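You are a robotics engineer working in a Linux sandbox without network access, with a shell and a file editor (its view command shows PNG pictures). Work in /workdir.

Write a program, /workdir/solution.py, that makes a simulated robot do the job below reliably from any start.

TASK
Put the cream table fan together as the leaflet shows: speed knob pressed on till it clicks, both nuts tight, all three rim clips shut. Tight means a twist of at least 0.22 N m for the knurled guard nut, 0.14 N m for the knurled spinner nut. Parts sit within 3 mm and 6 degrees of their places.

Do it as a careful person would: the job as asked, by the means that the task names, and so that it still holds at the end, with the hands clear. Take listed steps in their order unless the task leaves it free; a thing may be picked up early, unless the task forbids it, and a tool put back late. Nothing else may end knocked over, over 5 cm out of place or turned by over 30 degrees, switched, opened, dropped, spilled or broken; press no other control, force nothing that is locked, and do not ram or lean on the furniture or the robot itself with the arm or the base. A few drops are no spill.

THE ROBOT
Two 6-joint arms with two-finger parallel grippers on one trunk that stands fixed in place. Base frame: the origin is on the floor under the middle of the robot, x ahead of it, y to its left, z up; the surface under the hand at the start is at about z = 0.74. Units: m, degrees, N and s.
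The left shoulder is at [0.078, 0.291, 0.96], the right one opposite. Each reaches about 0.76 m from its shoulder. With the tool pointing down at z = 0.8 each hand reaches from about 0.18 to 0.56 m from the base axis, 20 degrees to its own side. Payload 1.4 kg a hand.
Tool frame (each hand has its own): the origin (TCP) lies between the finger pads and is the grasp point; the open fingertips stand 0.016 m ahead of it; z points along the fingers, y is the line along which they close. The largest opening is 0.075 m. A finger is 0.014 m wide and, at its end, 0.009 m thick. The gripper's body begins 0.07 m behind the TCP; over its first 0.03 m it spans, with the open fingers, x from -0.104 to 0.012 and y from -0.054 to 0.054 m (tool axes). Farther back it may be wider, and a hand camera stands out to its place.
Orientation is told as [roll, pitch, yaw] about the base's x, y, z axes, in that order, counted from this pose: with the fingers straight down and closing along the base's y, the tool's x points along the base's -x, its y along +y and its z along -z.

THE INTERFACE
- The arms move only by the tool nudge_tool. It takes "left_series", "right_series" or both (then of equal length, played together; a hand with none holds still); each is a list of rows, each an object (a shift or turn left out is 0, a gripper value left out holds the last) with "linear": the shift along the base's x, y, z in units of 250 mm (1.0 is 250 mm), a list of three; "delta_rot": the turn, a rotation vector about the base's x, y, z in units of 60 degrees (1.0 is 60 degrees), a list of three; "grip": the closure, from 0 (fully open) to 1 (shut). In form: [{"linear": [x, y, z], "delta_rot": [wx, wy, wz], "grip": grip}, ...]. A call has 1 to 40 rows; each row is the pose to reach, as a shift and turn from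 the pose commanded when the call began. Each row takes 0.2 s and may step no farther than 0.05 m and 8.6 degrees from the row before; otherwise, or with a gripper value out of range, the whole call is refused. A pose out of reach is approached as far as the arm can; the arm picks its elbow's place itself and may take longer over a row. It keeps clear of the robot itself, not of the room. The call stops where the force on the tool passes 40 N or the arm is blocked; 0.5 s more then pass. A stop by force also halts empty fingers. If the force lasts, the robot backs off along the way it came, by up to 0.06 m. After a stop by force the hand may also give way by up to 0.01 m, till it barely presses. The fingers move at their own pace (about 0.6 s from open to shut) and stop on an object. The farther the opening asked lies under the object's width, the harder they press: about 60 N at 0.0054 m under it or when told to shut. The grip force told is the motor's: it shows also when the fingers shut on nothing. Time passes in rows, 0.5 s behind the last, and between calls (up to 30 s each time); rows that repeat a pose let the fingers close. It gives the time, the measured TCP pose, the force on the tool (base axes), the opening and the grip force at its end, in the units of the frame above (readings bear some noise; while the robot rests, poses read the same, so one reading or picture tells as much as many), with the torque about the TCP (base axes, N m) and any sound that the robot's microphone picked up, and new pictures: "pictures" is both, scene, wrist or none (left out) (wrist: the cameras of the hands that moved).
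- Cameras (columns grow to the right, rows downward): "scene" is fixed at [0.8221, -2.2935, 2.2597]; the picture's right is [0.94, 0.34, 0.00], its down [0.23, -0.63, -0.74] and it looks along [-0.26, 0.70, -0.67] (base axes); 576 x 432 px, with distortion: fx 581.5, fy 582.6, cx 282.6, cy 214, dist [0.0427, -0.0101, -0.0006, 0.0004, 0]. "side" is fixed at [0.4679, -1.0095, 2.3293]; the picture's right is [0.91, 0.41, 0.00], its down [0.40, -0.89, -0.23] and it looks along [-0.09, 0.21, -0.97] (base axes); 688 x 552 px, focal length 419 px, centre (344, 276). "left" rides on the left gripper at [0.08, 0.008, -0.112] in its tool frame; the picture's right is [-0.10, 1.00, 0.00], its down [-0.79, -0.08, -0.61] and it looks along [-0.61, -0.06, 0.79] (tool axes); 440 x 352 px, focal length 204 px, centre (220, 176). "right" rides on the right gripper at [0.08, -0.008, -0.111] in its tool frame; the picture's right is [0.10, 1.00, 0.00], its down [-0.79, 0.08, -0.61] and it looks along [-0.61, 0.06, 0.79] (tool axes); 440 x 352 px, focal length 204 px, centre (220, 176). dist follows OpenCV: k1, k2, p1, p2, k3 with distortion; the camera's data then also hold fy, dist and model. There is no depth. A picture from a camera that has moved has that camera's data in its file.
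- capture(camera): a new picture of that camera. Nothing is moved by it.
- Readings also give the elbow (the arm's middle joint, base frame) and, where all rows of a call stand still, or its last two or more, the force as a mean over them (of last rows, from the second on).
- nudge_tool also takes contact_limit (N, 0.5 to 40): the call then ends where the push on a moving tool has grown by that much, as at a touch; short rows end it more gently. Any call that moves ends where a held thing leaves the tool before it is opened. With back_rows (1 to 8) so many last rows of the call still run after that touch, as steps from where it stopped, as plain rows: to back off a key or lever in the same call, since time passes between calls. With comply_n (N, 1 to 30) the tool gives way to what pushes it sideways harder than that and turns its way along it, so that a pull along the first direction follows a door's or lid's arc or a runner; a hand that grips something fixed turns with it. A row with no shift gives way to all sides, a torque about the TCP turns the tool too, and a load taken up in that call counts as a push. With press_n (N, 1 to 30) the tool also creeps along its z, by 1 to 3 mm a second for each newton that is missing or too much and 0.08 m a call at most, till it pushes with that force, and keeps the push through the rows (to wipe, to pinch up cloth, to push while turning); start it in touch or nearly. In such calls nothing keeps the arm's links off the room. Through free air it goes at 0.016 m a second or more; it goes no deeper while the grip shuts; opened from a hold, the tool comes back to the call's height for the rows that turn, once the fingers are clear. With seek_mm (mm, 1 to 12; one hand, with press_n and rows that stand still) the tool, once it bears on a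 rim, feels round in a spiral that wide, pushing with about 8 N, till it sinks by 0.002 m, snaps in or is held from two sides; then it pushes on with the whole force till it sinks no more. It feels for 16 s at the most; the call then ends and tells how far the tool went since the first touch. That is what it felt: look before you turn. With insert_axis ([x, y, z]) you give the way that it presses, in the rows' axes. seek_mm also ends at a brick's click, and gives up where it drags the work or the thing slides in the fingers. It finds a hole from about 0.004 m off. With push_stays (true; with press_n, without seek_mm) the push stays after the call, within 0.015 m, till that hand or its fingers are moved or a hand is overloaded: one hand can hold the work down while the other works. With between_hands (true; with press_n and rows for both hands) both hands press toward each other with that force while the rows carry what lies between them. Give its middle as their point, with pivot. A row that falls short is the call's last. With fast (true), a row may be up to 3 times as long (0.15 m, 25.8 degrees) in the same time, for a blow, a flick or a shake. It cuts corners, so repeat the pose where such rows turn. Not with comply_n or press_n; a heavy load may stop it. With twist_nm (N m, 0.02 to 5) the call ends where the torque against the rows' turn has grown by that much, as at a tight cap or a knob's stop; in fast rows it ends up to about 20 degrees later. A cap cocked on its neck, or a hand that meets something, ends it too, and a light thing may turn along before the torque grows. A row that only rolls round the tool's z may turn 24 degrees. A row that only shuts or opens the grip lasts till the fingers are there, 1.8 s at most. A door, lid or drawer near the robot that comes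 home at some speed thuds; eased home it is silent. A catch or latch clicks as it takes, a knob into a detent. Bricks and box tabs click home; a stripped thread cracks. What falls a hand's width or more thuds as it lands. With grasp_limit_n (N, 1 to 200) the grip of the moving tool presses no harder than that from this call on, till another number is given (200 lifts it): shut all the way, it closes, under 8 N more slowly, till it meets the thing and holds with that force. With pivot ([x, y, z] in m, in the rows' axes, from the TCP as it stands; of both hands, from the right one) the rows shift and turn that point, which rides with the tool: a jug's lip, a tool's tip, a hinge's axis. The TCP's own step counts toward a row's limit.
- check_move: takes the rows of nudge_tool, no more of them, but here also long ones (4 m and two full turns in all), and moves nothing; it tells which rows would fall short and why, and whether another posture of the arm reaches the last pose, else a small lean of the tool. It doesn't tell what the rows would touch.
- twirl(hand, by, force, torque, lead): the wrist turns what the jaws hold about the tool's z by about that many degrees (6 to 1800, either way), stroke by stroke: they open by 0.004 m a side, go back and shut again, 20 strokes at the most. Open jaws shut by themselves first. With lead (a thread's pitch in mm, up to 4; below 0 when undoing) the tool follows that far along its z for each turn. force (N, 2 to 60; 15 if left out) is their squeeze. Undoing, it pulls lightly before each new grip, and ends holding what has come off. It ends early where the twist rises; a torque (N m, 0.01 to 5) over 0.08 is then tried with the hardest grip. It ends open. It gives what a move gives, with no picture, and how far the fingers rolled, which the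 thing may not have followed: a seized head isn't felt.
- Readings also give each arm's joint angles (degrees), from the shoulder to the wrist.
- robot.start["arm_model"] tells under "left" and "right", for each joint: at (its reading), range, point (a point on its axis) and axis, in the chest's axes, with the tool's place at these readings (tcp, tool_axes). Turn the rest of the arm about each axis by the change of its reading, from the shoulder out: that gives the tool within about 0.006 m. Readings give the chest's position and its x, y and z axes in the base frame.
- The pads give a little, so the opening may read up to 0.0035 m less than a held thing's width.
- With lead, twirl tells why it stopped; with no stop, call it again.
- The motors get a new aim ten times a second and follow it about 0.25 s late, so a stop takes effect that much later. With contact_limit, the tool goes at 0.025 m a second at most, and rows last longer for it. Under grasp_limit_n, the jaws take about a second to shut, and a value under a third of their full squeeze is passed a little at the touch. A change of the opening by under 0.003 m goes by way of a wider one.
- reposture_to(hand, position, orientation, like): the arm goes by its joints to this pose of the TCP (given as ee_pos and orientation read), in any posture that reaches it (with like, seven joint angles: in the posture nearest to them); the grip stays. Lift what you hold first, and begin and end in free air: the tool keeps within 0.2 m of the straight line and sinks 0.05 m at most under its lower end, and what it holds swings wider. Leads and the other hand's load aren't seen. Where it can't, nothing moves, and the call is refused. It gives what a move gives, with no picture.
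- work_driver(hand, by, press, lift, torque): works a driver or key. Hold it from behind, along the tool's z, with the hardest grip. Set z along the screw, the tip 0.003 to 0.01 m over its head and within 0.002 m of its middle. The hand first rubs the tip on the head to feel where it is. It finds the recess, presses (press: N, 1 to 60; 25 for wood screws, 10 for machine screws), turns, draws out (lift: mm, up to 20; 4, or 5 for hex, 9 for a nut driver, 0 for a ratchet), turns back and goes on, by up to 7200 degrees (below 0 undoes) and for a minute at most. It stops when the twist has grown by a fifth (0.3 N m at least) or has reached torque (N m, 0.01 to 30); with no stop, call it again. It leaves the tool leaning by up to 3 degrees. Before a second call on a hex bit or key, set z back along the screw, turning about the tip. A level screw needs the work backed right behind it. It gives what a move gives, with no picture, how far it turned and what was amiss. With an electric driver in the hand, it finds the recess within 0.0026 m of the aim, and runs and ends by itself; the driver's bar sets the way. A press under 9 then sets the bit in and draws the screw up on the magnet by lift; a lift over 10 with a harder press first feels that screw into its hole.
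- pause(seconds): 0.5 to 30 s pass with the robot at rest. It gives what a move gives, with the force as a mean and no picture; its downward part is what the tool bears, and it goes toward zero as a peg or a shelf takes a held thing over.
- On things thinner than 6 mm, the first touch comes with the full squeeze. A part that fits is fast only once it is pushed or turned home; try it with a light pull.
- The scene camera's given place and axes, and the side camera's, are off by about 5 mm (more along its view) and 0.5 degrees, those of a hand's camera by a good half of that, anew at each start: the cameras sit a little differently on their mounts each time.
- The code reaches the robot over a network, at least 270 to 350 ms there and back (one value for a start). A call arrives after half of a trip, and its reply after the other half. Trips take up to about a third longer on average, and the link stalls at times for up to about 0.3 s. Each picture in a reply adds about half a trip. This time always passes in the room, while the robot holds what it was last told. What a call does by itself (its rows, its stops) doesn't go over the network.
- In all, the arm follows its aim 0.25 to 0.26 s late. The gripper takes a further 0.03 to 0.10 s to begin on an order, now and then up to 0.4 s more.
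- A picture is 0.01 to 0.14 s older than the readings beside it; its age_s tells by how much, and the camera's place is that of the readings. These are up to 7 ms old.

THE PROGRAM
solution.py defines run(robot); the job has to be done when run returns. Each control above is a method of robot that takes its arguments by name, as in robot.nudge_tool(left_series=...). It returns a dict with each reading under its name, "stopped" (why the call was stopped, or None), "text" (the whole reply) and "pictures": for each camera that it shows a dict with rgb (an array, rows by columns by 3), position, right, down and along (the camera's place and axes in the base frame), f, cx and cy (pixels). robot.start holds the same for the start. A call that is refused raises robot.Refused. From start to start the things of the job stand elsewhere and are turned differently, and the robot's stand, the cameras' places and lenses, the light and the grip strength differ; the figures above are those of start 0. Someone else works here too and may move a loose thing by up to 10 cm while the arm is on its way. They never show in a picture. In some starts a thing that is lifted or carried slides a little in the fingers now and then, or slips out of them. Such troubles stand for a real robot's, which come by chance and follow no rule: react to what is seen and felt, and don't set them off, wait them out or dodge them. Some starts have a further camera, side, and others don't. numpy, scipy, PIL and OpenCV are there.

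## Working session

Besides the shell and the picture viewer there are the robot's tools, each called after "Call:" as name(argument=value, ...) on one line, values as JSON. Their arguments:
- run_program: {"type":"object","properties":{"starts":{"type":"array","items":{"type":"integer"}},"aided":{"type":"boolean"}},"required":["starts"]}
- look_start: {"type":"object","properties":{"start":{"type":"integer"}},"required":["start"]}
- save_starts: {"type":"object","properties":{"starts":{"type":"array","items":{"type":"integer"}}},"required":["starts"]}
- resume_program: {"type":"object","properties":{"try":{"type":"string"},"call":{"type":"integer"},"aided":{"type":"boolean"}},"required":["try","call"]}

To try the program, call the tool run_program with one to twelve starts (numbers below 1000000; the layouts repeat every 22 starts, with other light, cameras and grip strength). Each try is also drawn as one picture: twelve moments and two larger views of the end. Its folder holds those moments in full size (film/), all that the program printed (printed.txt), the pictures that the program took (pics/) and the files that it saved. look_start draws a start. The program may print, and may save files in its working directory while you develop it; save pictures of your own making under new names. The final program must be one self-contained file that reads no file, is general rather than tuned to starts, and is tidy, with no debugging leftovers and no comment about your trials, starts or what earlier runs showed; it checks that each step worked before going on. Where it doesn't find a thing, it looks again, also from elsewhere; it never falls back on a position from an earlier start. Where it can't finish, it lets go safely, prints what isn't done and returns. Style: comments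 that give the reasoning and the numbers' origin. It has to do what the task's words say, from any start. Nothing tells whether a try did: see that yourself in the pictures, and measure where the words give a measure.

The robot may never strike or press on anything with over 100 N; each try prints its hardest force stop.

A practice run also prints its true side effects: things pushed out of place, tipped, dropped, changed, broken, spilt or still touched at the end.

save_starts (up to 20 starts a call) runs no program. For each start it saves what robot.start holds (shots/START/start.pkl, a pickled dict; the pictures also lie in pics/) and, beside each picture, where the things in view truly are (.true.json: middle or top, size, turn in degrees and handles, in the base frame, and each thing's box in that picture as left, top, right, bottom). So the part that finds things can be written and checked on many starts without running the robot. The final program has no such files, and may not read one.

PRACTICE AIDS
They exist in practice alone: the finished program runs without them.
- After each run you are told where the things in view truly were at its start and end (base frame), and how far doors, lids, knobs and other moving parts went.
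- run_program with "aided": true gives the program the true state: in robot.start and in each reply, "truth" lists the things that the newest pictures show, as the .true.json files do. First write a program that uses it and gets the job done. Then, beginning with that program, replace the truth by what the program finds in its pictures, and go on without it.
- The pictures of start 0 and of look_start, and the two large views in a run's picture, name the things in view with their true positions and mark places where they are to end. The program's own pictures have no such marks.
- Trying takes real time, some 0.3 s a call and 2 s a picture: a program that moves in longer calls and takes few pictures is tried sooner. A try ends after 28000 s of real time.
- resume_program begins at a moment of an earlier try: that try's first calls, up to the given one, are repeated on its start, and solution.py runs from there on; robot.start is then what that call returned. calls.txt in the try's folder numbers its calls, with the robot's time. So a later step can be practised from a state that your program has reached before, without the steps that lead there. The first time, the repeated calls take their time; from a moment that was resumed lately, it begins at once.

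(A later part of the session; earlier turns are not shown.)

```bash
cd /workdir; sed -n 1,300p src/i_build.py
```

```text
# ---------------------------------------------------------------- putting the fan together

# Where each part's foot belongs, in the fan's frame.
KNOB_SEAT, REAR_SEAT, NUT_SEAT = STEM + 0.001 * UP, FACE * UP, 0.1507 * UP
PROPELLER_SEAT, SPINNER_SEAT, FRONT_SEAT = 0.169 * UP, 0.1945 * UP, 0.181 * UP
PROPELLER_CLEAR = SHAFT_TOP - PROPELLER_SEAT[2] + 0.016
FRONT_CLEAR = SPINNER_SEAT[2] + 0.019 - FRONT_SEAT[2] + 0.012     # over the spinner nut
# A clip is pushed by this point inside the shut fingertips, on an arc of this radius about its hinge.
KNUCKLE, ARC = np.array([0.0, 0.0, 0.010]), 0.0185


class Fitter(Carrier):
    """The leaflet's steps. Each may be run again after a failure, from wherever its part then is."""

    hanging = NO_LEAD   # the lag of the hand that last came down through free air with a part

    def seat_ease(self, part, seat, lift):
        """Each arm's ease at a seat. Leaning by over 40 degrees, a hand neither sees nor holds its part well."""
        cost = self.holds[part].cost
        return {arm: self.ease_at(arm, part, (self.fan.at(seat), self.fan.pose[1]), lift) - 24 * np.maximum(cost - 0.12, 0)
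                for arm in self.arms}

    def both_views(self, arm, watched):
        return [self.look(arm)] + ([self.look(self.other(arm))] if watched else [])

    def offset(self, part, seat):
        """How far a part is beside and above its seat."""
        off = relative(self.fan.pose, part.pose)[0] - seat
        return norm(off[:2]), off[2]

    def over(self, part, seat, height):
        """The tool pose that has the held part so high over its seat, which is a pose in the fan's frame."""
        return self.hand_for(part, raised(compose(self.fan.pose, seat), height))

    def bring(self, arm, seat, clear, gap):
        """Carry the held part over its seat at a clear height, and let it hang `gap` over the seat, true to the
        fan as both hands' cameras see the two. Returns whether the other hand found a place to watch from."""
        part = self.held(arm)
        self.travel(arm, self.over(part, seat, clear))
        target = self.fan.at(seat[0]) + gap * UP
        own = unit((target - self.camera(arm, *arm.pose())[0]) * [1, 1, 0])
        # Seen from the side, and 35 degrees from above, which also shows what is inside the guard.
        watched = self.watch(self.other(arm), target, lambda sight: -np.abs(sight @ own) - np.abs(sight[:, 2] + 0.57),
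                             through=[part, self.fan, self.rear])
        self.track_both(arm, watched)
        self.settle(arm, *self.over(part, seat, clear), within=0.0025)
        self.line(arm, *self.over(part, seat, gap), lead=self.lag(arm), step=0.006)
        self.align(arm, seat, gap, watched)
        return watched

    def track_both(self, arm, watched):
        views = self.both_views(arm, watched)
        self.track_fan(views)
        self.track_load(arm, views)

    def align(self, arm, seat, height, watched):
        """Look and correct till the held part hangs plumb over its seat."""
        part = self.held(arm)
        for _ in range(4):
            self.track_both(arm, watched)
            beside, above = self.offset(part, seat[0])
            askew = np.degrees(norm(rotvec(part.pose[1] @ (self.fan.pose[1] @ seat[1]).T)))
            off = max(beside, askew / 1500, abs(above - height) / 5)
            if off > 0.0006:
                self.settle(arm, *self.over(part, seat, height))
            if off < 0.0015:
                break
        self.hanging = self.lag(arm)

    def pushing(self, push):
        """The lead with which a part that is let down bears on its seat with so many N."""
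        return self.hanging[0] - push / STIFFNESS * UP, self.hanging[1]

    def lower(self, arm, seat, entry):
        """Let the held part down on its seat, which it meets at the height `entry`; returns how high it stays.

        From here on the fan guides the part, and correcting would only shove the fan."""
        part = self.held(arm)
        above = lambda: self.offset(part, seat[0])[1]
        if entry > 0.008:
            self.line(arm, *self.over(part, seat, entry - 0.006), lead=self.hanging, step=0.002)
            if above() > entry - 0.002:
                self.feel_in(arm, self.over(part, seat, entry - 0.006), self.hanging)
            if above() > entry - 0.002:
                return above()
        self.line(arm, *self.over(part, seat, 0), lead=self.pushing(1.5), step=0.003)
        if part is self.rear and above() > 0.002:     # it may stand on the pins
            rocked = [self.over(part, (seat[0], seat[1] @ spin(angle)), 0) for angle in 3 * np.sin(np.linspace(0, 4 * np.pi, 25))]
            self.trace(arm, *map(np.array, zip(*rocked)), lead=self.pushing(2.0), step=0.003)
        return above()

    def feel_in(self, arm, pose, lead):
        """Circle a part that bears on a rim. The joints' friction swallows the first 3 mm of the circles."""
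        share = np.linspace(0, 1, 40)
        radius = 0.0055 * np.minimum(np.minimum(4 * share, 0.5 + 0.6 * share), 8 * (1 - share))
        self.trace(arm, pose[0] + radius[:, None] * heading(900 * share), np.array([pose[1]] * 40), lead=lead, step=0.003)

    def lift_off(self, arm, place, height):
        """Raise the held part from its place, with pulls too light to lift the fan; returns whether it came."""
        part = self.held(arm)
        seat = place, spin(part.yaw - self.fan.yaw)
        while self.offset(part, place)[1] < height - 0.003:
            before = self.offset(part, place)[1]
            self.line(arm, *self.over(part, seat, before + 0.013), lead=self.hanging, step=0.004)
            if self.offset(part, place)[1] < before + 0.003:
                return False
        return True

    def leave(self, arm, width=None):
        """Let go of a part on the fan."""
        part = self.held(arm)
        self.let_go(arm, width or self.holds[part].opening)
        part.on_fan = relative(self.fan.pose, part.pose)

    def seated(self, part, seat, views, proud=0.0):
        """Whether pictures show a part on its seat, or at most `proud` over it: well within 3 mm and 6 degrees."""
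        self.track_fan(views)
        if not self.refit(part, views, [0.001, 0.001, 0.002, 2, 2, 3], FAR[2:]):
            return False
        beside, above = self.offset(part, seat)
        return beside < 0.0025 and above < proud + 0.0022 and part.tilt < 4

    def put_on(self, part, place, period, clear, entry, proud=0.0):
        """Fetch a part and lower it on its place, which it meets at the height `entry`. It may stay `proud` over it."""
        plan = self.fetch(part, self.seat_ease(part, place, clear), period)
        arm, seat = plan.arm, (place, spin(plan.turned))
        watched = self.bring(arm, seat, clear, entry + 0.004)
        for _ in range(3):
            if self.lower(arm, seat, entry) < proud + 0.003:
                break
            if not self.lift_off(arm, place, entry + 0.004):
                self.line(arm, *self.over(part, seat, 0), lead=self.pushing(3.0), step=0.003)
                break
            self.settle(arm, *self.over(part, seat, entry + 0.004), within=0.001)
            self.align(arm, seat, entry + 0.004, watched)
        else:
            raise Trouble(f"the {part.name} does not go on")
        self.leave(arm)
        self.draw_back(arm)
        if not self.seated(part, place, self.both_views(arm, watched), proud):
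            raise Trouble(f"the {part.name} does not sit on its place")

    # ------------------------------------------------------------ knob

    def fit_knob(self):
        """Hang the knob on its stem, then press it home with the fingertips: held, it would be tilted and jam."""
        knob, top = self.knob, self.knob.height * UP
        if not (knob.on_fan and self.offset(knob, KNOB_SEAT)[1] < 0.006):
            self.sounds = ""
            self.put_on(knob, KNOB_SEAT, None, 0.03, STEM_TOP - KNOB_SEAT[2], 0.003)
        ways = []
        for arm in self.arms:
            R, ease = self.touches(arm, knob, knob.at(top))
            R, ease = R[ease > 0], ease[ease > 0]
            # The less the wrist has to be strained, the surer is the push's direction.
            strain = norm(arm.strain(arm.solve(knob.at(top) - lowest_tip(R), R)))
            ways += [(mark, arm, axes) for mark, axes in zip(np.minimum(ease, 0.6) - 40 * strain, R)]
        if not ways:
            raise Trouble("no hand reaches the speed knob")
        _, arm, R = max(ways, key=lambda way: way[0])
        clicked = lambda: "snap" in self.sounds or "click" in self.sounds
        if not clicked():
            self.touch(arm, R, knob, top, 0.001, self.track_fan)
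            for push in (5, 10, 15, 20, 25, 30):
                if clicked() or self.lean_on(arm, push)["stopped"]:
                    break
            self.lean_on(arm)
            self.line(arm, arm.pose()[0] + 0.025 * UP, R, step=0.008)
            self.seated(knob, KNOB_SEAT, [self.look(arm)])
        if not clicked():
            raise Trouble("the speed knob does not click")

    # ------------------------------------------------------------ rear guard and propeller

    def fit_rear_guard(self):
        if not self.rear.on_fan:
            self.look_ahead()
        self.put_on(self.rear, REAR_SEAT, 180, SHAFT_TOP - FACE + 0.015, BOSS_TOP - FACE)

    def later(self, question):
        """Answer a question about the time when the rear guard will be on the fan."""
        return self.supposing(self.rear, (self.fan.at(REAR_SEAT), self.fan.pose[1]), question)

    def ends(self, part):
        """Each arm's ease in bringing a nut or the front guard to the fan."""
        if part is self.front:
            return self.later(lambda: self.seat_ease(part, FRONT_SEAT, FRONT_CLEAR))
        return self.later(lambda: self.stroke_ease(part, NUT_SEAT if part is self.nut else SPINNER_SEAT)[1])

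    def shift(self, part, taken=lambda spot: False):
        """Move a part whose turn is still to come to where it is better to be had, and off the spots that are taken."""
        ends = self.ends(part)
        worth = lambda pose: -1.0 if taken(pose[0]) else self.later(lambda: self.plan(part, pose, ends, part.period).mark)
        return self.relay(part, worth, ablest(ends))

    def make_room(self, part, worth, reach):
        """Move a later part off a spot where this one can be handed on; returns whether that was possible."""
        for other in (self.spinner, self.front):
            if other is not part and not other.on_fan:
                found = self.supposing(other, raised(other.pose, -1.0), lambda: self.plan_relay(part, worth, reach))
                if found and self.shift(other, lambda spot: norm(spot - found[1][0]) < part.span + other.span + 0.02):
                    return True
        return False

    def fetch(self, part, ends, period):
        """Pick a part up with a grasp that also works at its goal, first bringing it nearer if need be."""
        worth = lambda pose: self.plan(part, pose, ends, period).mark
        for _ in range(4):
            mark = worth(part.pose)
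            if mark >= Plan.GOOD or not (self.relay(part, worth, ablest(ends)) or not mark and self.make_room(part, worth, ablest(ends))):
                break
        plan = self.plan(part, part.pose, ends, period)
        if not plan.mark:
            raise Trouble(f"no hand can carry the {part.name} to the fan")
        self.pick(part, plan)
        return plan

    def propeller_marks(self):
        """A mark for where the propeller lies, and a function that gives such a mark for any spot.

        It is that of the carry to the fan; where a hand can at least pick it up and hand it on, it is up to 0.9."""
        part = self.propeller
        ends = self.later(lambda: self.seat_ease(part, PROPELLER_SEAT, PROPELLER_CLEAR))

        def worth(spot, turns=(-1, 0, 1)):      # a drag may turn it a little
            starts = {arm: self.later(lambda: self.ease_at(arm, part, (spot, part.pose[1]))) for arm in self.arms}
            mark = min(best_of(self.pairing(arm, part, np.roll(at_start, turned, 1), ends[arm], None)
                               for arm, at_start in starts.items()).mark for turned in turns)
            mark = max(mark, 0.9 * max((ease * self.holds[part].allowed).max() for ease in starts.values()))
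            # Of spots that are out of reach, the nearer are better.
            return mark or -4 * max(min(norm((spot - arm.shoulder)[:2]) for arm in self.arms) - 0.6, 0)

        return worth(part.p, [0]), worth

    def draw_propeller_near(self):
        """The propeller mostly lies too far away to be gripped by its hub; a blade is nearer."""
        for _ in range(6):
            mark, worth = self.propeller_marks()
            drag = mark < Plan.GOOD and self.plan_drag(worth)
            if not drag or drag.mark < mark + 0.05:
                return
            if not drag.in_the_way:
                self.drag(drag)
            elif not self.shift(drag.in_the_way[0], lambda spot: self.in_swath(drag.in_the_way[0], spot, drag.hubs)):
                return

    def look_ahead(self):
        """The mounted rear guard overhangs the bench: first move the parts to which it would bar the way."""
        for nut in (self.nut, self.spinner):
            if self.later(lambda: max(self.ease_at(arm, nut, nut.pose).max() for arm in self.arms)) < 0.3:
                self.shift(nut)
        mark, worth = self.propeller_marks()
        if mark < 0.5:
            drag = self.later(lambda: self.plan_drag(worth))
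            if not drag or drag.mark < 0.5:
                self.draw_propeller_near()

    def fit_propeller(self):
        if self.propeller.p[2] < TABLE + 0.005:
            self.draw_propeller_near()
        self.put_on(self.propeller, PROPELLER_SEAT, None, PROPELLER_CLEAR, SHAFT_TOP - PROPELLER_SEAT[2])

    # ------------------------------------------------------------ nuts

    def fit_guard_nut(self):
        self.screw_on(self.nut, NUT_SEAT, BOSS_TOP, 0.22)

    def fit_spinner(self):
        self.screw_on(self.spinner, SPINNER_SEAT, SHAFT_TOP, 0.14)

    def stroke_ease(self, nut, place):
        """The longest stroke (degrees) that a hand makes with ease, and each arm's ease for grasps that begin it."""
        above, down = self.seat_ease(nut, place, SHAFT_TOP - place[2] + 0.012), self.seat_ease(nut, place, 0.012)
        for stroke in (100, 80, 60, 40):
            ends = {arm: np.min([above[arm]] + [np.roll(down[arm], k, 1) for k in range(stroke // 10 + 1)], 0) for arm in self.arms}
            if max(ease.max() for ease in ends.values()) > 0.4:
                break
        return stroke, ends

    def swing(self, arm, degrees, **options):
        """Turn the hand clockwise about the fan's shaft, which is how both threads tighten."""
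        p, R = arm.pose()
        turns = spin(np.linspace(0, -degrees, 30)[1:])
        return self.trace(arm, self.fan.p + turns @ (p - self.fan.p), turns @ R, **options)

    def start_nut(self, arm, seat, top, stroke, clear):
        """Set the held nut on its thread and turn it till a light pull shows that the thread has taken it."""
        nut, entry = self.held(arm), top - seat[0][2]
        for _ in range(4):
            self.bring(arm, seat, clear, entry + 0.004)
            self.line(arm, *self.over(nut, seat, entry - 0.004), lead=self.pushing(1.0), step=0.002)
            self.park(self.other(arm))
            self.swing(arm, stroke, lead=(-0.003 * UP, np.eye(3)), swing=5, twist_nm=0.1)
            if not self.lift_off(arm, seat[0], clear):
                return self.lean_on(arm)
        raise Trouble(f"the thread does not take the {nut.name}")

    def regrip(self, arm, nut, row, azimuth, force, lead):
```

```bash
cd /workdir; sed -n 300,530p src/i_build.py; cat dev/trace.py dev/st.py
```

```text
    def regrip(self, arm, nut, row, azimuth, force, lead):
        """Swing the open hand back round a nut on the fan, and grip it there.

        The joints' friction is the same at each stroke: returns the lead that will make up for it next time."""
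        centre = np.r_[self.fan.p[:2], nut.p[2]], np.eye(3)
        now = bearing(arm.pose()[1][:, 1]) - 90
        p, R = compose(centre, pinch(np.linspace(azimuth - wrap(azimuth - now), azimuth, 30)[1:], LEANS[row], 0.0035))
        self.trace(arm, p, R, lead=lead)
        lead = self.lag(arm)
        if norm(arm.pose()[0] - p[-1]) > 0.0018:
            self.settle(arm, p[-1], R[-1], within=0.0015)
        self.grip(arm, 0, force)
        if not self.holds[nut].fills(arm.width):
            raise Trouble(f"the fingers did not get hold of the {nut.name}")
        return lead

    def measure_nut(self, arm, nut, place):
        """How high over its seat the hand's camera shows a nut on its thread."""
        views = [self.look(arm)]
        self.track_fan(views)
        self.place(nut, (np.r_[self.fan.p[:2], nut.p[2]], np.eye(3)))
        if not self.refit(nut, views, [0.0005, 0.0005, 0.002, 2, 2, 0]):
            nut.strayed, nut.on_fan = True, None
            raise Trouble(f"the {nut.name} is not on its thread")
        return self.offset(nut, place)[1]

    def screw_on(self, nut, place, top, tight):
        """Run a nut down its thread in strokes, and tighten it to well over `tight` (N m)."""
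        clear, opening = SHAFT_TOP - place[2] + 0.012, self.holds[nut].width + 0.012
        stroke, ends = self.stroke_ease(nut, place)
        if nut.on_fan:
            plan = best_of(self.pairing(arm, nut, ease, ease, 360) for arm, ease in ends.items())
            if not plan.mark:
                raise Trouble(f"no hand can turn the {nut.name}")
            arm, azimuth = plan.arm, self.fan.yaw + TURNS[plan.way]
            grasp = compose((np.r_[self.fan.p[:2], nut.p[2]], np.eye(3)), pinch(azimuth, LEANS[plan.row], 0.0035))
            self.send(arm, raised(grasp, clear - 0.01), opening)
            self.track_fan([self.look(arm)])
            self.line(arm, *grasp, step=0.01)
        else:
            plan = self.fetch(nut, ends, None)
            arm, azimuth = plan.arm, self.fan.yaw + TURNS[plan.way] + plan.turned
            self.start_nut(arm, (place, spin(plan.turned)), top, stroke, clear)
            self.leave(arm, opening)
        # Both threads have a pitch of 1.25 mm, so 10 mm of them take 8 turns.
        snug, lead, above = False, NO_LEAD, 0.0
        for count in range(int(11 * 360 / stroke)):
            if snug or count % 4 == 0:
                above = self.measure_nut(arm, nut, place)
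            if snug and above < 0.0015:
                self.regrip(arm, nut, plan.row, azimuth, 50, lead)
                # Pushing down keeps the fan from turning along. Slow rows keep the stop from coming late.
                self.lean_on(arm, 4.0)
                reply = self.swing(arm, min(stroke, 50), push=4.0, swing=1.5, twist_nm=1.6 * tight)
                self.let_go(arm, opening)
                if "torque" in (reply["stopped"] or ""):
                    self.measure_nut(arm, nut, place)
                    return self.draw_back(arm)
            else:
                lead = self.regrip(arm, nut, plan.row, azimuth, 20, lead)
                reply = self.swing(arm, stroke, lead=(-0.0005 * UP, np.eye(3)), swing=7 if above > 0.003 else 5, twist_nm=0.075)
                snug = "torque" in (reply["stopped"] or "")
                self.grip(arm, opening)
                self.place(nut, raised(nut.pose, -0.00125 * stroke / 360 * (not snug)))
        raise Trouble(f"the {nut.name} does not get tight")

    # ------------------------------------------------------------ front guard and clips

    def fit_front_guard(self):
        self.put_on(self.front, FRONT_SEAT, 120, FRONT_CLEAR, 0.006)

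    def clip_views(self, clips):
        """Pictures of clips, from above and as far as can be from outside: the propeller is then not behind them."""
        views = []
        for arm in self.arms:
            self.park(self.other(arm))
            for clip in clips:
                outward = self.front.pose[1] @ heading(clip)
                if self.watch(arm, self.front.at(spin(clip) @ HINGE), lambda sight: -2 * np.abs(sight[:, 2] + 0.75) - sight @ outward,
                              through=[self.front, self.rear]):
                    views.append(self.look(arm))
        if not (views and self.refit(self.front, views, [0.003, 0.003, 0.001, 1, 1, 0], FAR[2:])):
            raise Trouble("the front guard is not to be seen on the fan")
        self.track_clips(views, 66 if len(clips) > 1 else 15)
        # The guard sits on the rear one, so the fan is wherever the guard is; its base tells how it is turned.
        seen = self.front.pose
        guess = seen[0] - FRONT_SEAT, self.fan.pose[1]
        found = fit(self.fan.shape, views, guess, [0.001, 0.001, 0.001, 0, 0, 3], FAR[2:], self.covers(self.fan))
        self.place(self.fan, found.pose if found.support > SURE else guess)
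        self.place(self.front, seen)
        return views

    def is_shut(self, clip, views):
        marks = tab_marks(views, self.front.pose, [clip], CLIP_ANGLES, self.blue_covers())[0]
        return marks[1:].max() <= max(marks[0], 0)

    def turn_front(self, degrees):
        """Turn the front guard on the rim, by its cap."""
        guard, hold = self.front, self.holds[self.front]
        ends = self.seat_ease(guard, FRONT_SEAT, 0.025)
        plan = best_of(self.pairing(arm, guard, np.roll(ease, 1, 1), np.minimum(ease, np.roll(ease, 2, 1)), 360) for arm, ease in ends.items())
        if not plan.mark:
            raise Trouble("no hand can turn the front guard")
        arm = plan.arm
        grasp = lambda height: raised(compose((guard.p, self.fan.pose[1]), hold.pose(plan.row, plan.way - 1)), height)
        self.send(arm, grasp(0.025), hold.opening)
        self.line(arm, *grasp(0.005), step=0.01)
        self.settle(arm, *grasp(0), within=0.001)
        self.grip(arm, 0, 20)
        self.swing(arm, -degrees, lead=self.lag(arm), swing=2)
        self.let_go(arm, hold.opening)
        self.place(guard, (guard.p, guard.pose[1] @ spin(degrees)))
        self.draw_back(arm)

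    def square_front(self):
        """See that the front guard has a clip at the fan's back, as in the leaflet; returns the last pictures."""
        for _ in range(4):
            views = self.clip_views(CLIP_TURNS)
            askew = wrap(self.front.yaw - self.fan.yaw, 120)
            if abs(askew) < 2.5:
                return views
            self.turn_front(-askew)
        raise Trouble("the front guard stays turned off its place")

    def on_arc(self, clip, R, angle, radius=ARC):
        """Where the TCP is when the fingertips stand at an angle from straight below a clip's hinge."""
        local = HINGE + radius * about([0, -1, 0], np.asarray(angle, float)) @ -UP
        return self.front.at(local @ spin(clip).T) - apply(R, KNUCKLE)

    def pusher(self, arm, clip):
        """The tool axes with which a hand best pushes a clip shut, and a mark for them."""
        azimuth, lean, roll = grid(self.facing(arm, self.front.p) + np.arange(-120, 121, 10.0), np.arange(0, 91, 10.0), np.arange(-90, 91, 45.0))
        R = tool(azimuth, lean, roll)
        dome = self.front.bodies[:-len(CLIP_TURNS)]
        obstacles = self.obstacles(arm, [self.front]) + [lambda points: self.front.distance(points, dome)]
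        del obstacles[2]        # the other arm will have made room
        margin, room = np.full(len(R), 99.0), np.full(len(R), 1.0)
        for angle, radius in ((150, 0.045), (150, ARC), (90, ARC), (30, ARC), (60, 0.04)):
            q = arm.solve(self.on_arc(clip, R, angle, radius), R)
            margin = np.minimum(margin, arm.margin(q))
            good = (margin > 5) & (room > 0.001)
            centres, radii = arm_balls(arm, q[good], 0)
            behind = np.r_[np.tile(FINGER_POINTS[:, 2], 2) < 0.004, np.ones(len(radii) - FINGER_COUNT, bool)]
            room[good] = np.minimum(room[good], clearance(obstacles, centres[:, behind], radii[behind]))
        inward = unit(-self.front.pose[1] @ heading(clip) - UP)
        marks = 2 + R[:, :, 2] @ inward + 60 * np.minimum(room, 0.012) + np.minimum(margin, 20) / 40 - 0.001 * np.abs(roll)
        marks *= (margin > 5) & (room > 0.001)
        return marks.max(), arm, R[marks.argmax()]

    def push_clip(self, clip, last):
        """Swing a clip down with the shut fingertips, to the angle `last`. It takes 1 to 2 N."""
        mark, arm, R = max((self.pusher(arm, clip) for arm in self.arms), key=lambda way: way[0])
        if not mark:
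            raise Trouble("no hand reaches one of the clips")
        self.send(arm, (self.on_arc(clip, R, 150, 0.045), R), 0.0)
        self.line(arm, self.on_arc(clip, R, 150, 0.025), R, step=0.01)
        self.settle(arm, self.on_arc(clip, R, 150), R, within=0.001)
        lead = self.lag(arm)
        for angles in np.array_split(np.linspace(150, last, 25)[1:], 4):
            self.trace(arm, self.on_arc(clip, R, angles), np.array([R] * len(angles)), lead=lead, step=0.003)
        self.line(arm, self.on_arc(clip, R, 60, 0.04), R, step=0.01)

    def shut_clips(self):
        for last in (25, 20, 15, 15):
            views = self.square_front()
            open_clips = [clip for clip in CLIP_TURNS if not self.is_shut(clip, views)]
            if not open_clips:
                return
            for k, clip in enumerate(open_clips):
                if k:   # a push may have turned the guard
                    self.clip_views([clip])
                self.push_clip(clip, last)
        raise Trouble("a clip stays open")

    # ------------------------------------------------------------ failures

    def clear_hands(self):
        """Put back what a hand still holds, or leave it on the fan if it is fast there, and park both."""
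        for arm in self.arms:
            part = self.held(arm)
            if part and norm((part.p - self.fan.at(STEM if part is self.knob else UP))[:2]) < 0.01:
                place = relative(self.fan.pose, part.pose)[0]
                if not self.lift_off(arm, place, (STEM_TOP + 0.01 if part is self.knob else 0.225) - place[2]):
                    self.leave(arm)
                    self.draw_back(arm)
        for arm in sorted(self.arms, key=lambda arm: self.held(arm) is not None):
            if self.held(arm):
                self.set_down(arm, self.taken_from)
            elif 0.002 < arm.width and arm.gripping:
                self.let_go(arm, min(OPEN, arm.width + 0.02))
                self.draw_back(arm)
            self.park(arm)

    def persist(self, step, tries=5):
        """Do a step; after a failure clear the hands, find what has strayed, and do it again."""
        for attempt in range(tries):
            try:
                if attempt:
                    self.clear_hands()
                for thing in self.things:
                    if thing.strayed:
                        self.find_again(thing)
                return step()
            except Trouble as why:
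                print(f"{step.__name__}: {why}")
                trouble = why
                if self.last_pick:
                    self.last_pick[0].shun(self.last_pick[1])
        raise trouble


def run(robot):
    fitter = Fitter(robot)
    steps = [("the speed knob", fitter.fit_knob), ("the rear guard", fitter.fit_rear_guard),
             ("the guard nut", fitter.fit_guard_nut), ("the propeller", fitter.fit_propeller),
             ("the spinner nut", fitter.fit_spinner), ("the front guard", fitter.fit_front_guard),
             ("the rim clips", fitter.shut_clips)]
    try:
        fitter.take_stock()
        while steps:
            fitter.persist(steps[0][1])
            steps.pop(0)
        print("The fan is put together.")
    except Trouble as why:
        print(f"Giving up: {why}. Not done: {', '.join(name for name, _ in steps)}.")
    for _ in range(3):
        try:
            return fitter.clear_hands()
        except Trouble as why:
            print(f"Clearing the hands: {why}")


# ======== development tracing (not part of the final program)
import pickle as _pickle, time as _time, traceback as _tb
NAMES={'fan':'cream table fan','speed knob':'speed knob','rear guard':'rear guard','guard nut':'knurled guard nut','propeller':'blue propeller','spinner nut':'knurled spinner nut','front guard':'front guard'}
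np.set_printoptions(linewidth=220,suppress=True,precision=3)
def mm(v): return (np.asarray(v,float)*1000).round(1)
class T:
    out=None; depth=0; n=0; clock=0; truth={}; fresh=set(); frame=None; b=None; hook=None
def say(*a):
    print('%4d %5.0f '%(T.n,T.clock)+'  '*T.depth+' '.join(str(x) for x in a),file=T.out,flush=True)
def extra(r):
    return ' | '.join(l for l in r['text'].split('\n') if l.strip() and not l.startswith(('left_','right_','chest','clock','left joints','right joints','truth')))[:300]
class Rec:
    def __init__(s,robot,file):
        s.r=robot; s.Refused=robot.Refused; s.start=robot.start; s.f=file; T.n=-1; s.keep('start',{},s.start)
    def keep(s,name,kw,r):
        T.n+=1; T.clock=r.get('clock',T.clock)
        if s.f:
            d=dict(r); d['pictures']={c:{k:v for k,v in p.items() if k!='rgb'} for c,p in (r.get('pictures') or {}).items()}
            _pickle.dump((name,kw,d),s.f); s.f.flush()
        t=r.get('truth') or []
        if isinstance(t,dict): t=t.get('things',[])
        T.fresh=(T.fresh if name=='capture' else set())|({x['name'] for x in t} if r.get('pictures') else set())
        for x in t: T.truth[x['name']]=x
        if name=='nudge_tool':
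            e=extra(r); h='left' if 'left_series' in kw else 'right'
            if e or r['stopped']: say('!!',h,r['stopped'],'|',e,'F',r[h+'_wrist_force'],'T',r[h+'_torque'])
        if T.hook: T.hook()
    def __getattr__(s,name):
        def f(**kw):
            r=getattr(s.r,name)(**kw); s.keep(name,kw,r); return r
        return f
def raw_truth(t):
    x=T.truth.get(NAMES[t.name])
    if not x: return None
    c=np.array(x['centre'])
    if t.name=='fan': c=c+0.03*heading(x['yaw']+90)
    return np.r_[c[:2],x['foot_top_z'][0]],x['yaw']+(6 if t.name=='propeller' else 0),x['tilt']
def true_of(t):
    r=raw_truth(t)
    if r is None or T.frame is None: return None
    a,s=T.frame; return spin(a)@r[0]+s,r[1]+a,r[2]
def vs(t):
    if t.pose is None: return 'None'
    s='%s y%.1f t%.1f'%(mm(t.p),t.yaw,t.tilt); r=true_of(t)
    if r and NAMES[t.name] in T.fresh:
        s+=' err%s'%mm(t.p-r[0])+(' y%.1f'%wrap(t.yaw-r[1],t.period) if t.period else '')+' tt%s'%r[2]
        f=T.b.fan
        if t is not f and NAMES['fan'] in T.truth and norm((t.p-f.p)[:2])<0.12 and (t.holder or t.on_fan):
            a,c=raw_truth(t),raw_truth(f); s+=' | on fan %s true %s y%.0f'%(mm(relative(f.pose,t.pose)[0]),mm(spin(-c[1])@(a[0]-c[0])),a[1]-c[1])
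    return s
def brief(x):
    if isinstance(x,(Thing,Arm)): return x.name
    if isinstance(x,Plan): return 'Plan(%.2f %s row%d way%d turn%d)'%(x.mark,x.arm and x.arm.name,x.row,x.way,x.turned)
    if isinstance(x,Drag): return 'Drag(%.2f %s b%d %s)'%(x.mark,x.arm.name,x.blade,mm(x.hubs[-1]-x.hubs[0]))
    if isinstance(x,(float,np.floating)): return '%.4g'%x
    if isinstance(x,np.ndarray): return str(x) if x.size<4 else '.'
    if isinstance(x,View): return 'v'
    if isinstance(x,dict): return 'stopped' if x.get('stopped') else '{}'
    if isinstance(x,(tuple,list)): return '('+','.join(map(brief,x[:7]))+')'
    if callable(x): return 'f'
    return str(x)
def traced(name,enter=False,more=None):
    if not hasattr(Fitter,name): return
    f=getattr(Fitter,name)
    def g(s,*a,**k):
        head=name+'('+','.join(map(brief,a))+')'; t0=_time.process_time()
        if enter: say(head); T.depth+=1
        try: r=f(s,*a,**k)
        except Trouble as e:
            T.depth-=enter; say('XX',name,e); raise
        T.depth-=enter; dt=_time.process_time()-t0
        if not enter or r is not None or more: say('=' if enter else head,'->',brief(r),more(s,r,*a) if more else '','cpu%.0f'%dt if dt>3 else '')
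        return r
    g.__name__=name; setattr(Fitter,name,g)
for n in 'fit_knob fit_rear_guard fit_guard_nut fit_propeller fit_spinner fit_front_guard shut_clips clear_hands look_ahead fetch pick relay set_down drag find_again bring align lower feel_in lift_off put_on start_nut clip_views turn_front push_clip rescue touch shift make_room'.split(): traced(n,True)
for n in 'plan_drag watch settle seated is_shut measure_nut stroke_ease pusher'.split(): traced(n)
for n in 'confirm locate'.split(): traced(n,more=lambda s,r,t,*a:vs(t))
traced('refit',more=lambda s,r,t,*a:vs(t))
traced('track_fan',more=lambda s,r,*a:vs(s.fan))
traced('track_load',more=lambda s,r,arm,*a:vs(s.held(arm)))
traced('grip',more=lambda s,r,arm,*a:'w%s F%s'%(mm(arm.width),r[arm.name+'_grasp_force']))
traced('swing',more=lambda s,r,arm,*a:'T%s az%.0f'%(r[arm.name+'_torque'],bearing(arm.pose()[1][:,1])-90))
traced('track_clips',more=lambda s,r,*a:vs(s.front))
traced('lean_on',more=lambda s,r,arm,*a:'p%s F%s'%(mm(arm.pose()[0]),r[arm.name+'_wrist_force']))
traced('go',more=lambda s,r,arm,pose:'off%s lag%s'%(mm(arm.pose()[0]-pose[0]),mm(arm.aim[0]-arm.read[0])))
def _stock(s,r):
    if T.truth:
        ts=[t for t in s.things if raw_truth(t)]; A=np.array([raw_truth(t)[0] for t in ts]); B=np.array([t.p for t in ts]); a,b=A-A.mean(0),B-B.mean(0)
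        ang=np.degrees(np.arctan2(np.cross(a,b)[:,2].sum(),(a*b)[:,:2].sum())); T.frame=ang,B.mean(0)-spin(ang)@A.mean(0); T.fresh=set(NAMES.values())
        say('frame',ang.round(2),mm(T.frame[1]))
    for t in s.things: say(t.name,vs(t))
    return 'clutter %s'%(s.clutter.n if s.clutter else 0)
traced('take_stock',True,_stock)
_fit=fit
def dump(*x):
    if T.dump: _pickle.dump((T.n,)+x,T.dump); T.dump.flush()
def _state():
    b=T.b; ch=lambda c:(c.home,c.limits,c.points,c.axes,c.tcp,c.frame)
    return dict(things={t.name:(t.pose,t.holder and t.holder.name,t.in_hand,t.on_fan,t.strayed) for t in b.things},arms=[(ch(a.levelled),a.errors,a.q,a.trailing,a.read,a.width) for a in b.arms],
                truth=dict(T.truth),fresh=set(T.fresh),frame=T.frame,area=b.area)
def _views(views): return [{**{k:x for k,x in v.__dict__.items() if k in('q','trailing','width','read_tool','f','centre','read','p','R','n')},'hand':v.arm.name,'others':[o.astype('f4') for o in v.others]} for v in views]
_look=Fitter.look
def _l(s,arm):
    v=_look(s,arm); v.n=T.n; return v
Fitter.look=_l
_locate=Fitter.locate
def _lo(s,thing,views,*a,**k):
    dump('locate',thing.name,_views(views),a,k,_state(),s.clutter and s.clutter.data.astype('f4')); T.quiet=True
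    try: return _locate(s,thing,views,*a,**k)
    finally: T.quiet=False
Fitter.locate=_lo
T.dump=None; T.quiet=False
def fit(shape,views,guess,doubt,reaches,covers=(),axes=np.eye(3),pivot=None):
    r=_fit(shape,views,guess,doubt,reaches,covers,axes,pivot); name=next((t.name for t in T.b.things if t.shape is shape),'head')
    if not T.quiet: dump('fit',name,_views(views),(guess,doubt,reaches,[c.astype('f4') for c in covers],axes),(r.pose,r.support),_state())
    say('  fit',name,len(views),'s%.2f'%r.support,mm(r.pose[0]-guess[0]),np.degrees(rotvec(r.pose[1]@guess[1].T)).round(1))
    return r
def tell_truth(s,things):
    if not T.truth: return
    s.robot.capture(camera='scene')
    for t in things:
        x=T.truth.get(NAMES[t.name]); f=raw_truth(s.fan)
        if x: say('TRUTH',t.name,'fresh' if x['name'] in T.fresh else 'old',x['centre'],'z',x['foot_top_z'],'yaw',x['yaw'],'tilt',x['tilt'],'from fan',mm(spin(-f[1])@(np.array(x['centre'])-f[0])))
_clear=Fitter.clear_hands
def _cl(s):
    tell_truth(s,[t for t in s.things if t.strayed or t.holder]); return _clear(s)
_cl.__name__='clear_hands'; Fitter.clear_hands=_cl
class Enough(BaseException): pass
_again=Fitter.find_again
def _ag(s,thing):
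    try: return _again(s,thing)
    except Trouble:
        T.lost+=1
        if T.truth and T.lost>=LOST:
            tell_truth(s,[thing]); raise Enough
        raise
T.lost=0; LOST=1
Fitter.find_again=_ag
_init=Fitter.__init__
def _i(s,robot): T.b=s; _init(s,robot)
Fitter.__init__=_i
def stop_after(name):
    f=getattr(Fitter,name)
    def g(s,*a):
        try: f(s,*a)
        finally: raise Enough
    g.__name__=name; setattr(Fitter,name,g)
_run=run
def run(robot):
    T.out=open('trace.txt','w'); T.dump=open('dump.pkl','wb'); t0=_time.time()
    try: _run(Rec(robot,open('log.pkl','wb')))
    except Enough: print('ended early: lost')
    finally: print('calls',T.n,'clock',T.clock,'real %.0f cpu %.0f'%(_time.time()-t0,_time.process_time()))
"states from dump.pkl: D=dumps(run); b=build(run,entry,cls); views(run,b,entry)"
import sys,pickle,glob,os; sys.path.insert(0,'/workdir/dev')
from dry import *
from again import log,folder,tile,numbers,show
def dumps(run):
    D=[]; f=open(folder(run)+'/dump.pkl','rb')
    while True:
        try: D.append(pickle.load(f))
        except Exception: return D
def at(D,n,name=None,kind=None): return [d for d in D if d[0]<=n and name in(None,d[2]) and kind in(None,d[1])][-1]
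_L={}
def LOG(run):
    if run not in _L: _L[run]=log(run)
    return _L[run]
class Start:
    Refused=ZeroDivisionError
    def __init__(s,run):
        s.start=dict(LOG(run)[0][2]); s.start['pictures']={c:dict(p,rgb=np.zeros((352,440,3),np.uint8)) for c,p in s.start['pictures'].items()}
def build(run,D,d,cls=Dry):
    b=cls(Start(run)); s=d[6]
    for a,(ch,err,q,tr,read,w) in zip(b.arms,s['arms']):
        a.levelled=Chain(*ch); a.set_errors(err); a.q,a.trailing,a.read,a.width=q,tr,read,w; a.aim=read
    for t in b.things:
        t.pose,h,t.in_hand,t.on_fan,t.strayed=s['things'][t.name][:5]; t.holder=h and getattr(b,h); t.as_gripped=t.in_hand
    b.area=s['area']; c=[x[7] for x in D if x[1]=='locate' and x[7] is not None]
    b.clutter=cKDTree(c[0]) if c else None
    b.truth,b.frame=s['truth'],s['frame']
    return b
def picture(run,n,hand):
    L=LOG(run); k=numbers(run)[sum(bool(x[2]['pictures']) for x in L[:n])]
    return cv2.imread(folder(run)+f'/pics/{k}_{hand}.png')[...,::-1].copy()
def views(run,b,d):
    out=[]
    for s in d[3]:
        v=View.__new__(View); v.__dict__.update(s); v.arm=getattr(b,s['hand']); v.rgb=picture(run,s['n'],s['hand']); v._levels=v._covered=None; out.append(v)
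    return out
```

```bash
cd /workdir; for r in runs/031*; do echo "== $r $(grep -c 'locate' $r/trace.txt) $(grep 'frame' $r/trace.txt) $(grep -c 'XX\|!!' $r/trace.txt)"; grep "locate.*False\|XX\|!!" $r/trace.txt | cut -c1-150; grep "  fit " $r/trace.txt | awk '{for(i=1;i<=NF;i++) if($i ~ /^s0|^s1/) printf "%s:%s ", $4,$i}'; echo; done
```

```text
== runs/031_start101 7   71   127 frame -0.19 [-8.  -0.9  0. ] 0
fan:s0.81 front:s0.89 propeller:s0.90 rear:s0.88 guard:s0.94 speed:s0.95 spinner:s0.96 fan:s0.84 front:s0.90 propeller:s0.91 rear:s0.90 guard:s0.93 speed:s0.95 spinner:s0.96 
== runs/031_start102 7   71   129 frame -1.07 [3.3 5.2 0. ] 0
fan:s0.83 front:s0.89 propeller:s0.89 rear:s0.92 guard:s0.95 speed:s0.31 speed:s0.96 spinner:s0.86 fan:s0.83 front:s0.89 propeller:s0.89 rear:s0.94 guard:s0.95 speed:s0.95 spinner:s0.86 
== runs/031_start103 7   71   132 frame 1.09 [-10.9   0.4   0. ] 0
fan:s0.88 front:s0.90 propeller:s0.91 rear:s0.93 guard:s0.94 speed:s0.96 spinner:s0.87 fan:s0.88 front:s0.90 propeller:s0.91 rear:s0.95 guard:s0.93 speed:s0.96 spinner:s0.86 
== runs/031_start104 7  0
  71   128   locate(spinner nut,(v,v,v,v,v,v,v)) -> False None cpu4
fan:s0.77 front:s0.86 propeller:s0.87 rear:s0.86 guard:s0.85 speed:s0.95 spinner:s0.14 spinner:s0.06 spinner:s0.30 spinner:s0.28 spinner:s0.29 spinner:s0.29 spinner:s0.17 spinner:s0.35 
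== runs/031_start105 7   71   127 frame 0.69 [-8.6 -2.5 -0. ] 0
fan:s0.86 front:s0.88 propeller:s0.88 rear:s0.86 guard:s0.83 speed:s0.95 spinner:s0.94 fan:s0.86 front:s0.88 propeller:s0.88 rear:s0.86 guard:s0.82 speed:s0.94 spinner:s0.93 
== runs/031_start106 7   71   130 frame 1.08 [-1.6 -2.8  0. ] 0
fan:s0.84 front:s0.85 propeller:s0.90 rear:s0.82 guard:s0.88 speed:s0.96 spinner:s0.91 fan:s0.85 front:s0.85 propeller:s0.89 rear:s0.84 guard:s0.89 speed:s0.97 spinner:s0.88 
== runs/031_start107 7   71   126 frame 1.07 [-6.2  0.5  0. ] 0
fan:s0.82 front:s0.86 propeller:s0.89 rear:s0.87 guard:s0.88 speed:s0.95 spinner:s0.85 fan:s0.81 front:s0.85 propeller:s0.89 rear:s0.88 guard:s0.86 speed:s0.95 spinner:s0.82 
== runs/031_start108 7   71   130 frame -0.96 [-3.8 -0.5  0. ] 0
fan:s0.81 front:s0.86 propeller:s0.89 rear:s0.87 guard:s0.92 speed:s0.96 spinner:s0.90 fan:s0.82 front:s0.86 propeller:s0.89 rear:s0.90 guard:s0.91 speed:s0.96 spinner:s0.87 
== runs/031_start109 7   71   131 frame -3.18 [-23.8  10.3   0. ] 0
fan:s0.82 front:s0.81 propeller:s0.90 rear:s0.89 guard:s0.86 speed:s0.92 spinner:s0.82 fan:s0.80 front:s0.81 propeller:s0.90 rear:s0.90 guard:s0.84 speed:s0.93 spinner:s0.79 
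== runs/031_start86 7   71   125 frame -0.95 [-2.5 -1.6 -0. ] 0
fan:s0.07 fan:s0.14 fan:s0.15 fan:s0.13 fan:s0.12 fan:s0.19 fan:s0.77 front:s0.88 propeller:s0.89 rear:s0.83 guard:s0.83 speed:s0.94 spinner:s0.28 spinner:s0.24 spinner:s0.26 spinner:s0.35 spinner:s0.90 fan:s0.77 front:s0.88 propeller:s0.90 rear:s0.84 guard:s0.82 speed:s0.94 spinner:s0.88 
== runs/031_start87 7   71   131 frame -3.12 [-23.8  10.2   0. ] 0
fan:s0.87 front:s0.92 propeller:s0.91 rear:s0.93 guard:s0.94 speed:s0.96 spinner:s0.89 fan:s0.87 front:s0.92 propeller:s0.91 rear:s0.94 guard:s0.94 speed:s0.95 spinner:s0.88 
== runs/031_start98 7   71   130 frame -0.59 [-12.7   2.6   0. ] 0
fan:s0.82 front:s0.88 propeller:s0.92 rear:s0.87 guard:s0.90 speed:s0.94 spinner:s0.93 fan:s0.82 front:s0.88 propeller:s0.91 rear:s0.89 guard:s0.90 speed:s0.94 spinner:s0.91 
```

```bash
cd /workdir; cat dev/dry.py dev/again.py dev/mk.py; ls dev runs | head -100
```

```text
"the whole job without physics or pictures: tests the planning on the true layouts"
import sys,json,glob,pickle,time; sys.path.insert(0,'/workdir/dev')
from core import *
import core
np.set_printoptions(linewidth=200,suppress=True,precision=3)
NAMES={'fan':'cream table fan','speed knob':'speed knob','rear guard':'rear guard','guard nut':'knurled guard nut','propeller':'blue propeller','spinner nut':'knurled spinner nut','front guard':'front guard'}
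def true_pose(T,t):
    x=T[NAMES[t.name]]; c=np.array(x['centre'])
    if t.name=='fan': c=c+0.03*heading(x['yaw']+90)
    return np.r_[c[:2],x['foot_top_z'][0]],spin(x['yaw']+(6 if t.name=='propeller' else 0))
def put(a,pose):
    q=a.solve(*pose); a.q=q-a.bias(q,0); a.aim=a.read=a.told.forward(a.q)[:2]
class Fake:
    Refused=ZeroDivisionError
    def __init__(s,k): s.start=pickle.load(open(f'/workdir/shots/{k}/start.pkl','rb'))
class Dry(Fitter):
    out=''; rows=0; calls=0; pics=0; near=None; turned=0; shut=()
    def play(s,arm,p,R,width=None,**o):
        s.rows+=len(p); s.calls+=1; stop=None
        P=np.r_[[arm.aim[0]],p]; Q=np.r_[[arm.aim[1]],R]
        assert norm(np.diff(P,axis=0)).max()<0.05 and np.degrees(norm(rotvec(Q[1:]@inverse(Q[:-1])))).max()<8.6
        arm.aim=arm.read=(p[-1],R[-1]); arm.q=arm.told.solve(*arm.read)
        if width is not None:
            arm.width=width
            if width==0 and o['grasp_limit_n']!=30:
                t=min(s.things[1:],key=lambda t:t.distance(arm.pose()[0][None])[0]); arm.width=s.holds[t].width
        if 'twist_nm' in o:
            s.turned+=1
            if s.turned%4==0 or o['twist_nm']>0.2: stop='torque'
        for t in s.things:
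            if t.holder: t.pose=compose(t.holder.pose(),t.in_hand)
        return {'stopped':stop,'heard':'snap'}
    def look(s,arm): s.pics+=1; return None
    def confirm(s,*a): pass
    def track_fan(s,*a): pass
    def track_load(s,*a): pass
    def refit(s,t,*a):
        t.strayed=False; return True
    def locate(s,t,*a,**k): t.strayed=False; t.pose=(t.p,spin(t.yaw+s.random.uniform(-10,10))); return True
    def lift_off(s,*a): return False
    def measure_nut(s,arm,nut,place): s.place(nut,(s.fan.at(place),np.eye(3))); return 0
    def seated(s,part,seat,views,proud=0): s.place(part,(s.fan.at(seat),spin(part.yaw))); return True
    def is_shut(s,c,v): return c in s.shut
    def push_clip(s,c,l):
        m,arm,R=max((s.pusher(a,c) for a in s.arms),key=lambda w:w[0]); s.out+=' c%s%.1f'%(arm.name[0],m); super().push_clip(c,l); s.shut=(*s.shut,c)
    def pick(s,part,plan):
        s.out+=' %s:%s%.1f/%d'%(part.name[:3],plan.arm.name[0],plan.mark,s.holds[part].cost[plan.row,0]/.003+.5); super().pick(part,plan)
    def drag(s,d):
        v=d.hubs[-1]-d.hubs[0]; a=np.radians(bearing(v)-s.propeller.yaw-d.blade)
        s.out+=' DRAG:%s%d@%d,dn%d,m%.1f'%(d.arm.name[0],norm(v)*1000,bearing(v),11*np.cos(a)-15*np.sin(a),d.mark); super().drag(d)
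    def follow(s,*a,push=0,**k): return super().follow(*a,**k)
    def lean_on(s,arm,push=0):
        if push>9: s.sounds+='snap'; s.out+=' press:%s%d'%(arm.name[0],np.degrees(np.arccos(-arm.pose()[1][2,2])))
        return super().lean_on(arm,push)
    def track_clips(s,*a): pass
    def set_down(s,*a): s.out+='>'; super().set_down(*a)
    def stroke_ease(s,*a):
        r=super().stroke_ease(*a); s.out+=' s%d'%r[0]; return r
    def watch(s,*a,**k):
        r=super().watch(*a,**k); s.out+='' if r else '-w'; return r
core.fit=lambda *a,**k:Fit(None,0)
def layout(k,shift=(-0.008,0,0)):
    T={}
    for f in glob.glob(f'/workdir/shots/{k}/pics/*.true.json')+glob.glob(f'/workdir/shots/{k+22}/pics/*.true.json'):
        for x in json.load(open(f))['things']: T.setdefault(x['name'],x)
    b=Dry(Fake(k))
    for t in b.things: p,R=true_pose(T,t); t.pose=(p+shift,R)
    for a in b.arms: put(a,(np.array([0.26,0.38*a.side,1.03]),tool(15*a.side,8)))
    x=T.get('leaflet')
    if x:
        u,v=np.meshgrid(np.linspace(-.2,.2,30),np.linspace(-.18,.18,30)); y=x['yaw']
        b.clutter=cKDTree(np.array(x['centre'])+shift+u.reshape(-1,1)*heading(y)+v.reshape(-1,1)*(heading(y+90)+UP)*0.707)
    b.add_to_area([circle(t.radius,0,t.p[:2]) for t in b.things]+[b.fan.at(circle(0.03,0,STEM[:2]))])
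    return b
if __name__=='__main__':
  for k in map(int,sys.argv[1:]):
    b=layout(k); t0=time.time()
    try:
        for step in (b.fit_knob,b.fit_rear_guard,b.fit_guard_nut,b.fit_propeller,b.fit_spinner,b.fit_front_guard,b.shut_clips,b.clear_hands): step()
    except Trouble as e: b.out+=' !!! '+str(e)
    print(k,b.out,'| %d calls %d pics %ds'%(b.calls,b.pics,time.time()-t0),flush=True)
"offline replay of a traced run: M,b,L=again(run,upto) stops when call upto+1 is asked for; M is the module"
import sys,pickle,types,glob,io,os,numpy as np,cv2
sys.path.insert(0,'/workdir/dev')
def folder(run): return glob.glob(f'/workdir/runs/{run}*')[0]
def log(run):
    L=[]; f=open(folder(run)+'/log.pkl','rb')
    while True:
        try: L.append(pickle.load(f))
        except Exception: return L
class Stop(BaseException): pass
import functools
@functools.lru_cache(None)
def numbers(run): return sorted({os.path.basename(f).split('_')[0] for f in glob.glob(folder(run)+'/pics/*.png')},key=int)
def reply(run,L,k):
    r=dict(L[k][2]); n=r['pictures'] and numbers(run)[sum(bool(x[2]['pictures']) for x in L[:k])]
    r['pictures']={c:dict(p,rgb=cv2.imread(folder(run)+f'/pics/{n}_{c}.png')[...,::-1].copy()) for c,p in r['pictures'].items() if c in('left','right')}
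    return r
class Replay:
    class Refused(Exception): pass
    def __init__(s,run,L,upto): s.run,s.L,s.upto,s.k=run,L,upto,0; s.start=reply(run,L,0)
    def __getattr__(s,name):
        def f(**kw):
            s.k+=1
            if s.k>s.upto or s.k>=len(s.L): raise Stop
            assert s.L[s.k][0]==name and set(s.L[s.k][1])==set(kw),(s.k,name,s.L[s.k][0])
            return reply(s.run,s.L,s.k)
        return f
def again(run,upto=10**6,new=False,out=None,patch=None):
    M=types.ModuleType('sol'); src=open(folder(run)+'/solution.py').read()
    if new: import mk; src=mk.source()+open('/workdir/dev/trace.py').read()
    exec(compile(src,'sol','exec'),M.__dict__); L=log(run); M.T.out=out or io.StringIO(); R=Replay(run,L,upto)
    look=M.Fitter.look; M.V={}
    def keep(s,arm): v=look(s,arm); M.V[R.k]=v; return v
    M.Fitter.look=keep
    if patch: patch(M)
    try: M._run(M.Rec(R,None))
    except Stop: pass
    M.T.out=sys.stdout
    return M,M.T.b,L
def show(M,v,items,r=40,sc=5,covers=(),centre=None,dots=True):
    c=v.project(items[0][1][0] if centre is None else centre).round().astype(int); x0,y0=c-r
    im=cv2.warpAffine(np.ascontiguousarray(v.rgb[...,::-1]),np.array([[sc,0,-x0*sc],[0,sc,-y0*sc]],float),(2*r*sc,2*r*sc),flags=cv2.INTER_CUBIC)
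    for (shape,pose),col in zip(items if dots else [],[(0,0,255),(0,255,0),(255,0,255),(0,255,255)]):
        loc,n,k=shape.contour(v,pose,list(covers)+v.others)
        for u in v.project(pose[0]+loc@pose[1].T): cv2.circle(im,tuple(((u-[x0,y0])*sc).round().astype(int)),1 if sc>3 else 0,col,-1)
    return np.ascontiguousarray(im[::-1,::-1])
def tile(ims,nc,out='/workdir/pics/a.png'):
    h=max(i.shape[0] for i in ims); w=max(i.shape[1] for i in ims)
    ims=[cv2.copyMakeBorder(i,0,h-i.shape[0],0,w-i.shape[1],0) for i in ims]
    while len(ims)%nc: ims.append(np.zeros_like(ims[0]))
    cv2.imwrite(out,np.vstack([np.hstack(ims[i:i+nc]) for i in range(0,len(ims),nc)]))
def snaps(run,upto,thing,**k):
    "replay, keeping for each refit of a thing the views, the guess and the result"
    S=[]
    def patch(M):
        f=M.fit
        def g(shape,views,guess,doubt,reaches,covers=(),axes=np.eye(3)):
            r=f(shape,views,guess,doubt,reaches,covers,axes)
            t=next((t for t in M.T.b.things if t.shape is shape),M.T.b.fan)
            S.append(dict(n=M.T.n,name=t.name,shape=shape,views=views,guess=guess,doubt=doubt,reaches=reaches,covers=covers,axes=axes,fit=r,true=M.true_of(t),held=t.holder,on_fan=t.on_fan,fan=M.T.b.fan.pose,truth=dict(M.T.truth)))
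            return r
        M.fit=g
    M,b,L=again(run,upto,patch=patch,**k)
    return M,b,[s for s in S if thing is None or s['name']==thing]
"python3 dev/mk.py [dev|final]: builds dev/core.py, and solution.py with or without tracing"
import glob,sys
def source(): return ''.join(open(f).read() for f in sorted(glob.glob('/workdir/src/*.py')))
if __name__=='__main__':
    open('/workdir/dev/core.py','w').write(source())
    if sys.argv[1:]: open('/workdir/solution.py','w').write(source()+(open('/workdir/dev/trace.py').read() if sys.argv[1]=='dev' else ''))
dev:
__pycache__
again.py
cal
cal.py
calposes.pkl
carve.py
clips.py
core.py
core0.py
crop.py
dry.py
ed.py
exp.py
exp_fric.py
fitkin.py
fric.py
harness.py
kin.py
lib.py
loc.py
maps.py
meas.py
mk.py
mont.py
offline.py
pic.py
precal.py
rect.py
sfm.py
src_028
st.py
state
steps.py
stock.py
survey.py
surveys
sv.py
t1.py
t2.py
t3.py
tr.sh
trace.py
tru.py

runs:
003_start0
004_start0
005_start1
005_start2
006_start1
007_start1
008_start1
009_start1
010_start1
011_start1
012_start1
013_start1
014_start1
015_start1
016_start1
017_start1
018_start1
019_start1
020_start1
021_start1
022_start1
023_start1
024_start1
025_start1
026_start44
026_start45
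026_start46
026_start47
026_start48
026_start49
026_start50
026_start51
026_start52
026_start53
026_start54
027_start0
027_start1
028_start22
028_start24
028_start25
028_start31
029_start2
030_start66
030_start69
030_start70
030_start71
030_start73
030_start75
030_start76
030_start77
030_start79
030_start84
030_start86
030_start87
```

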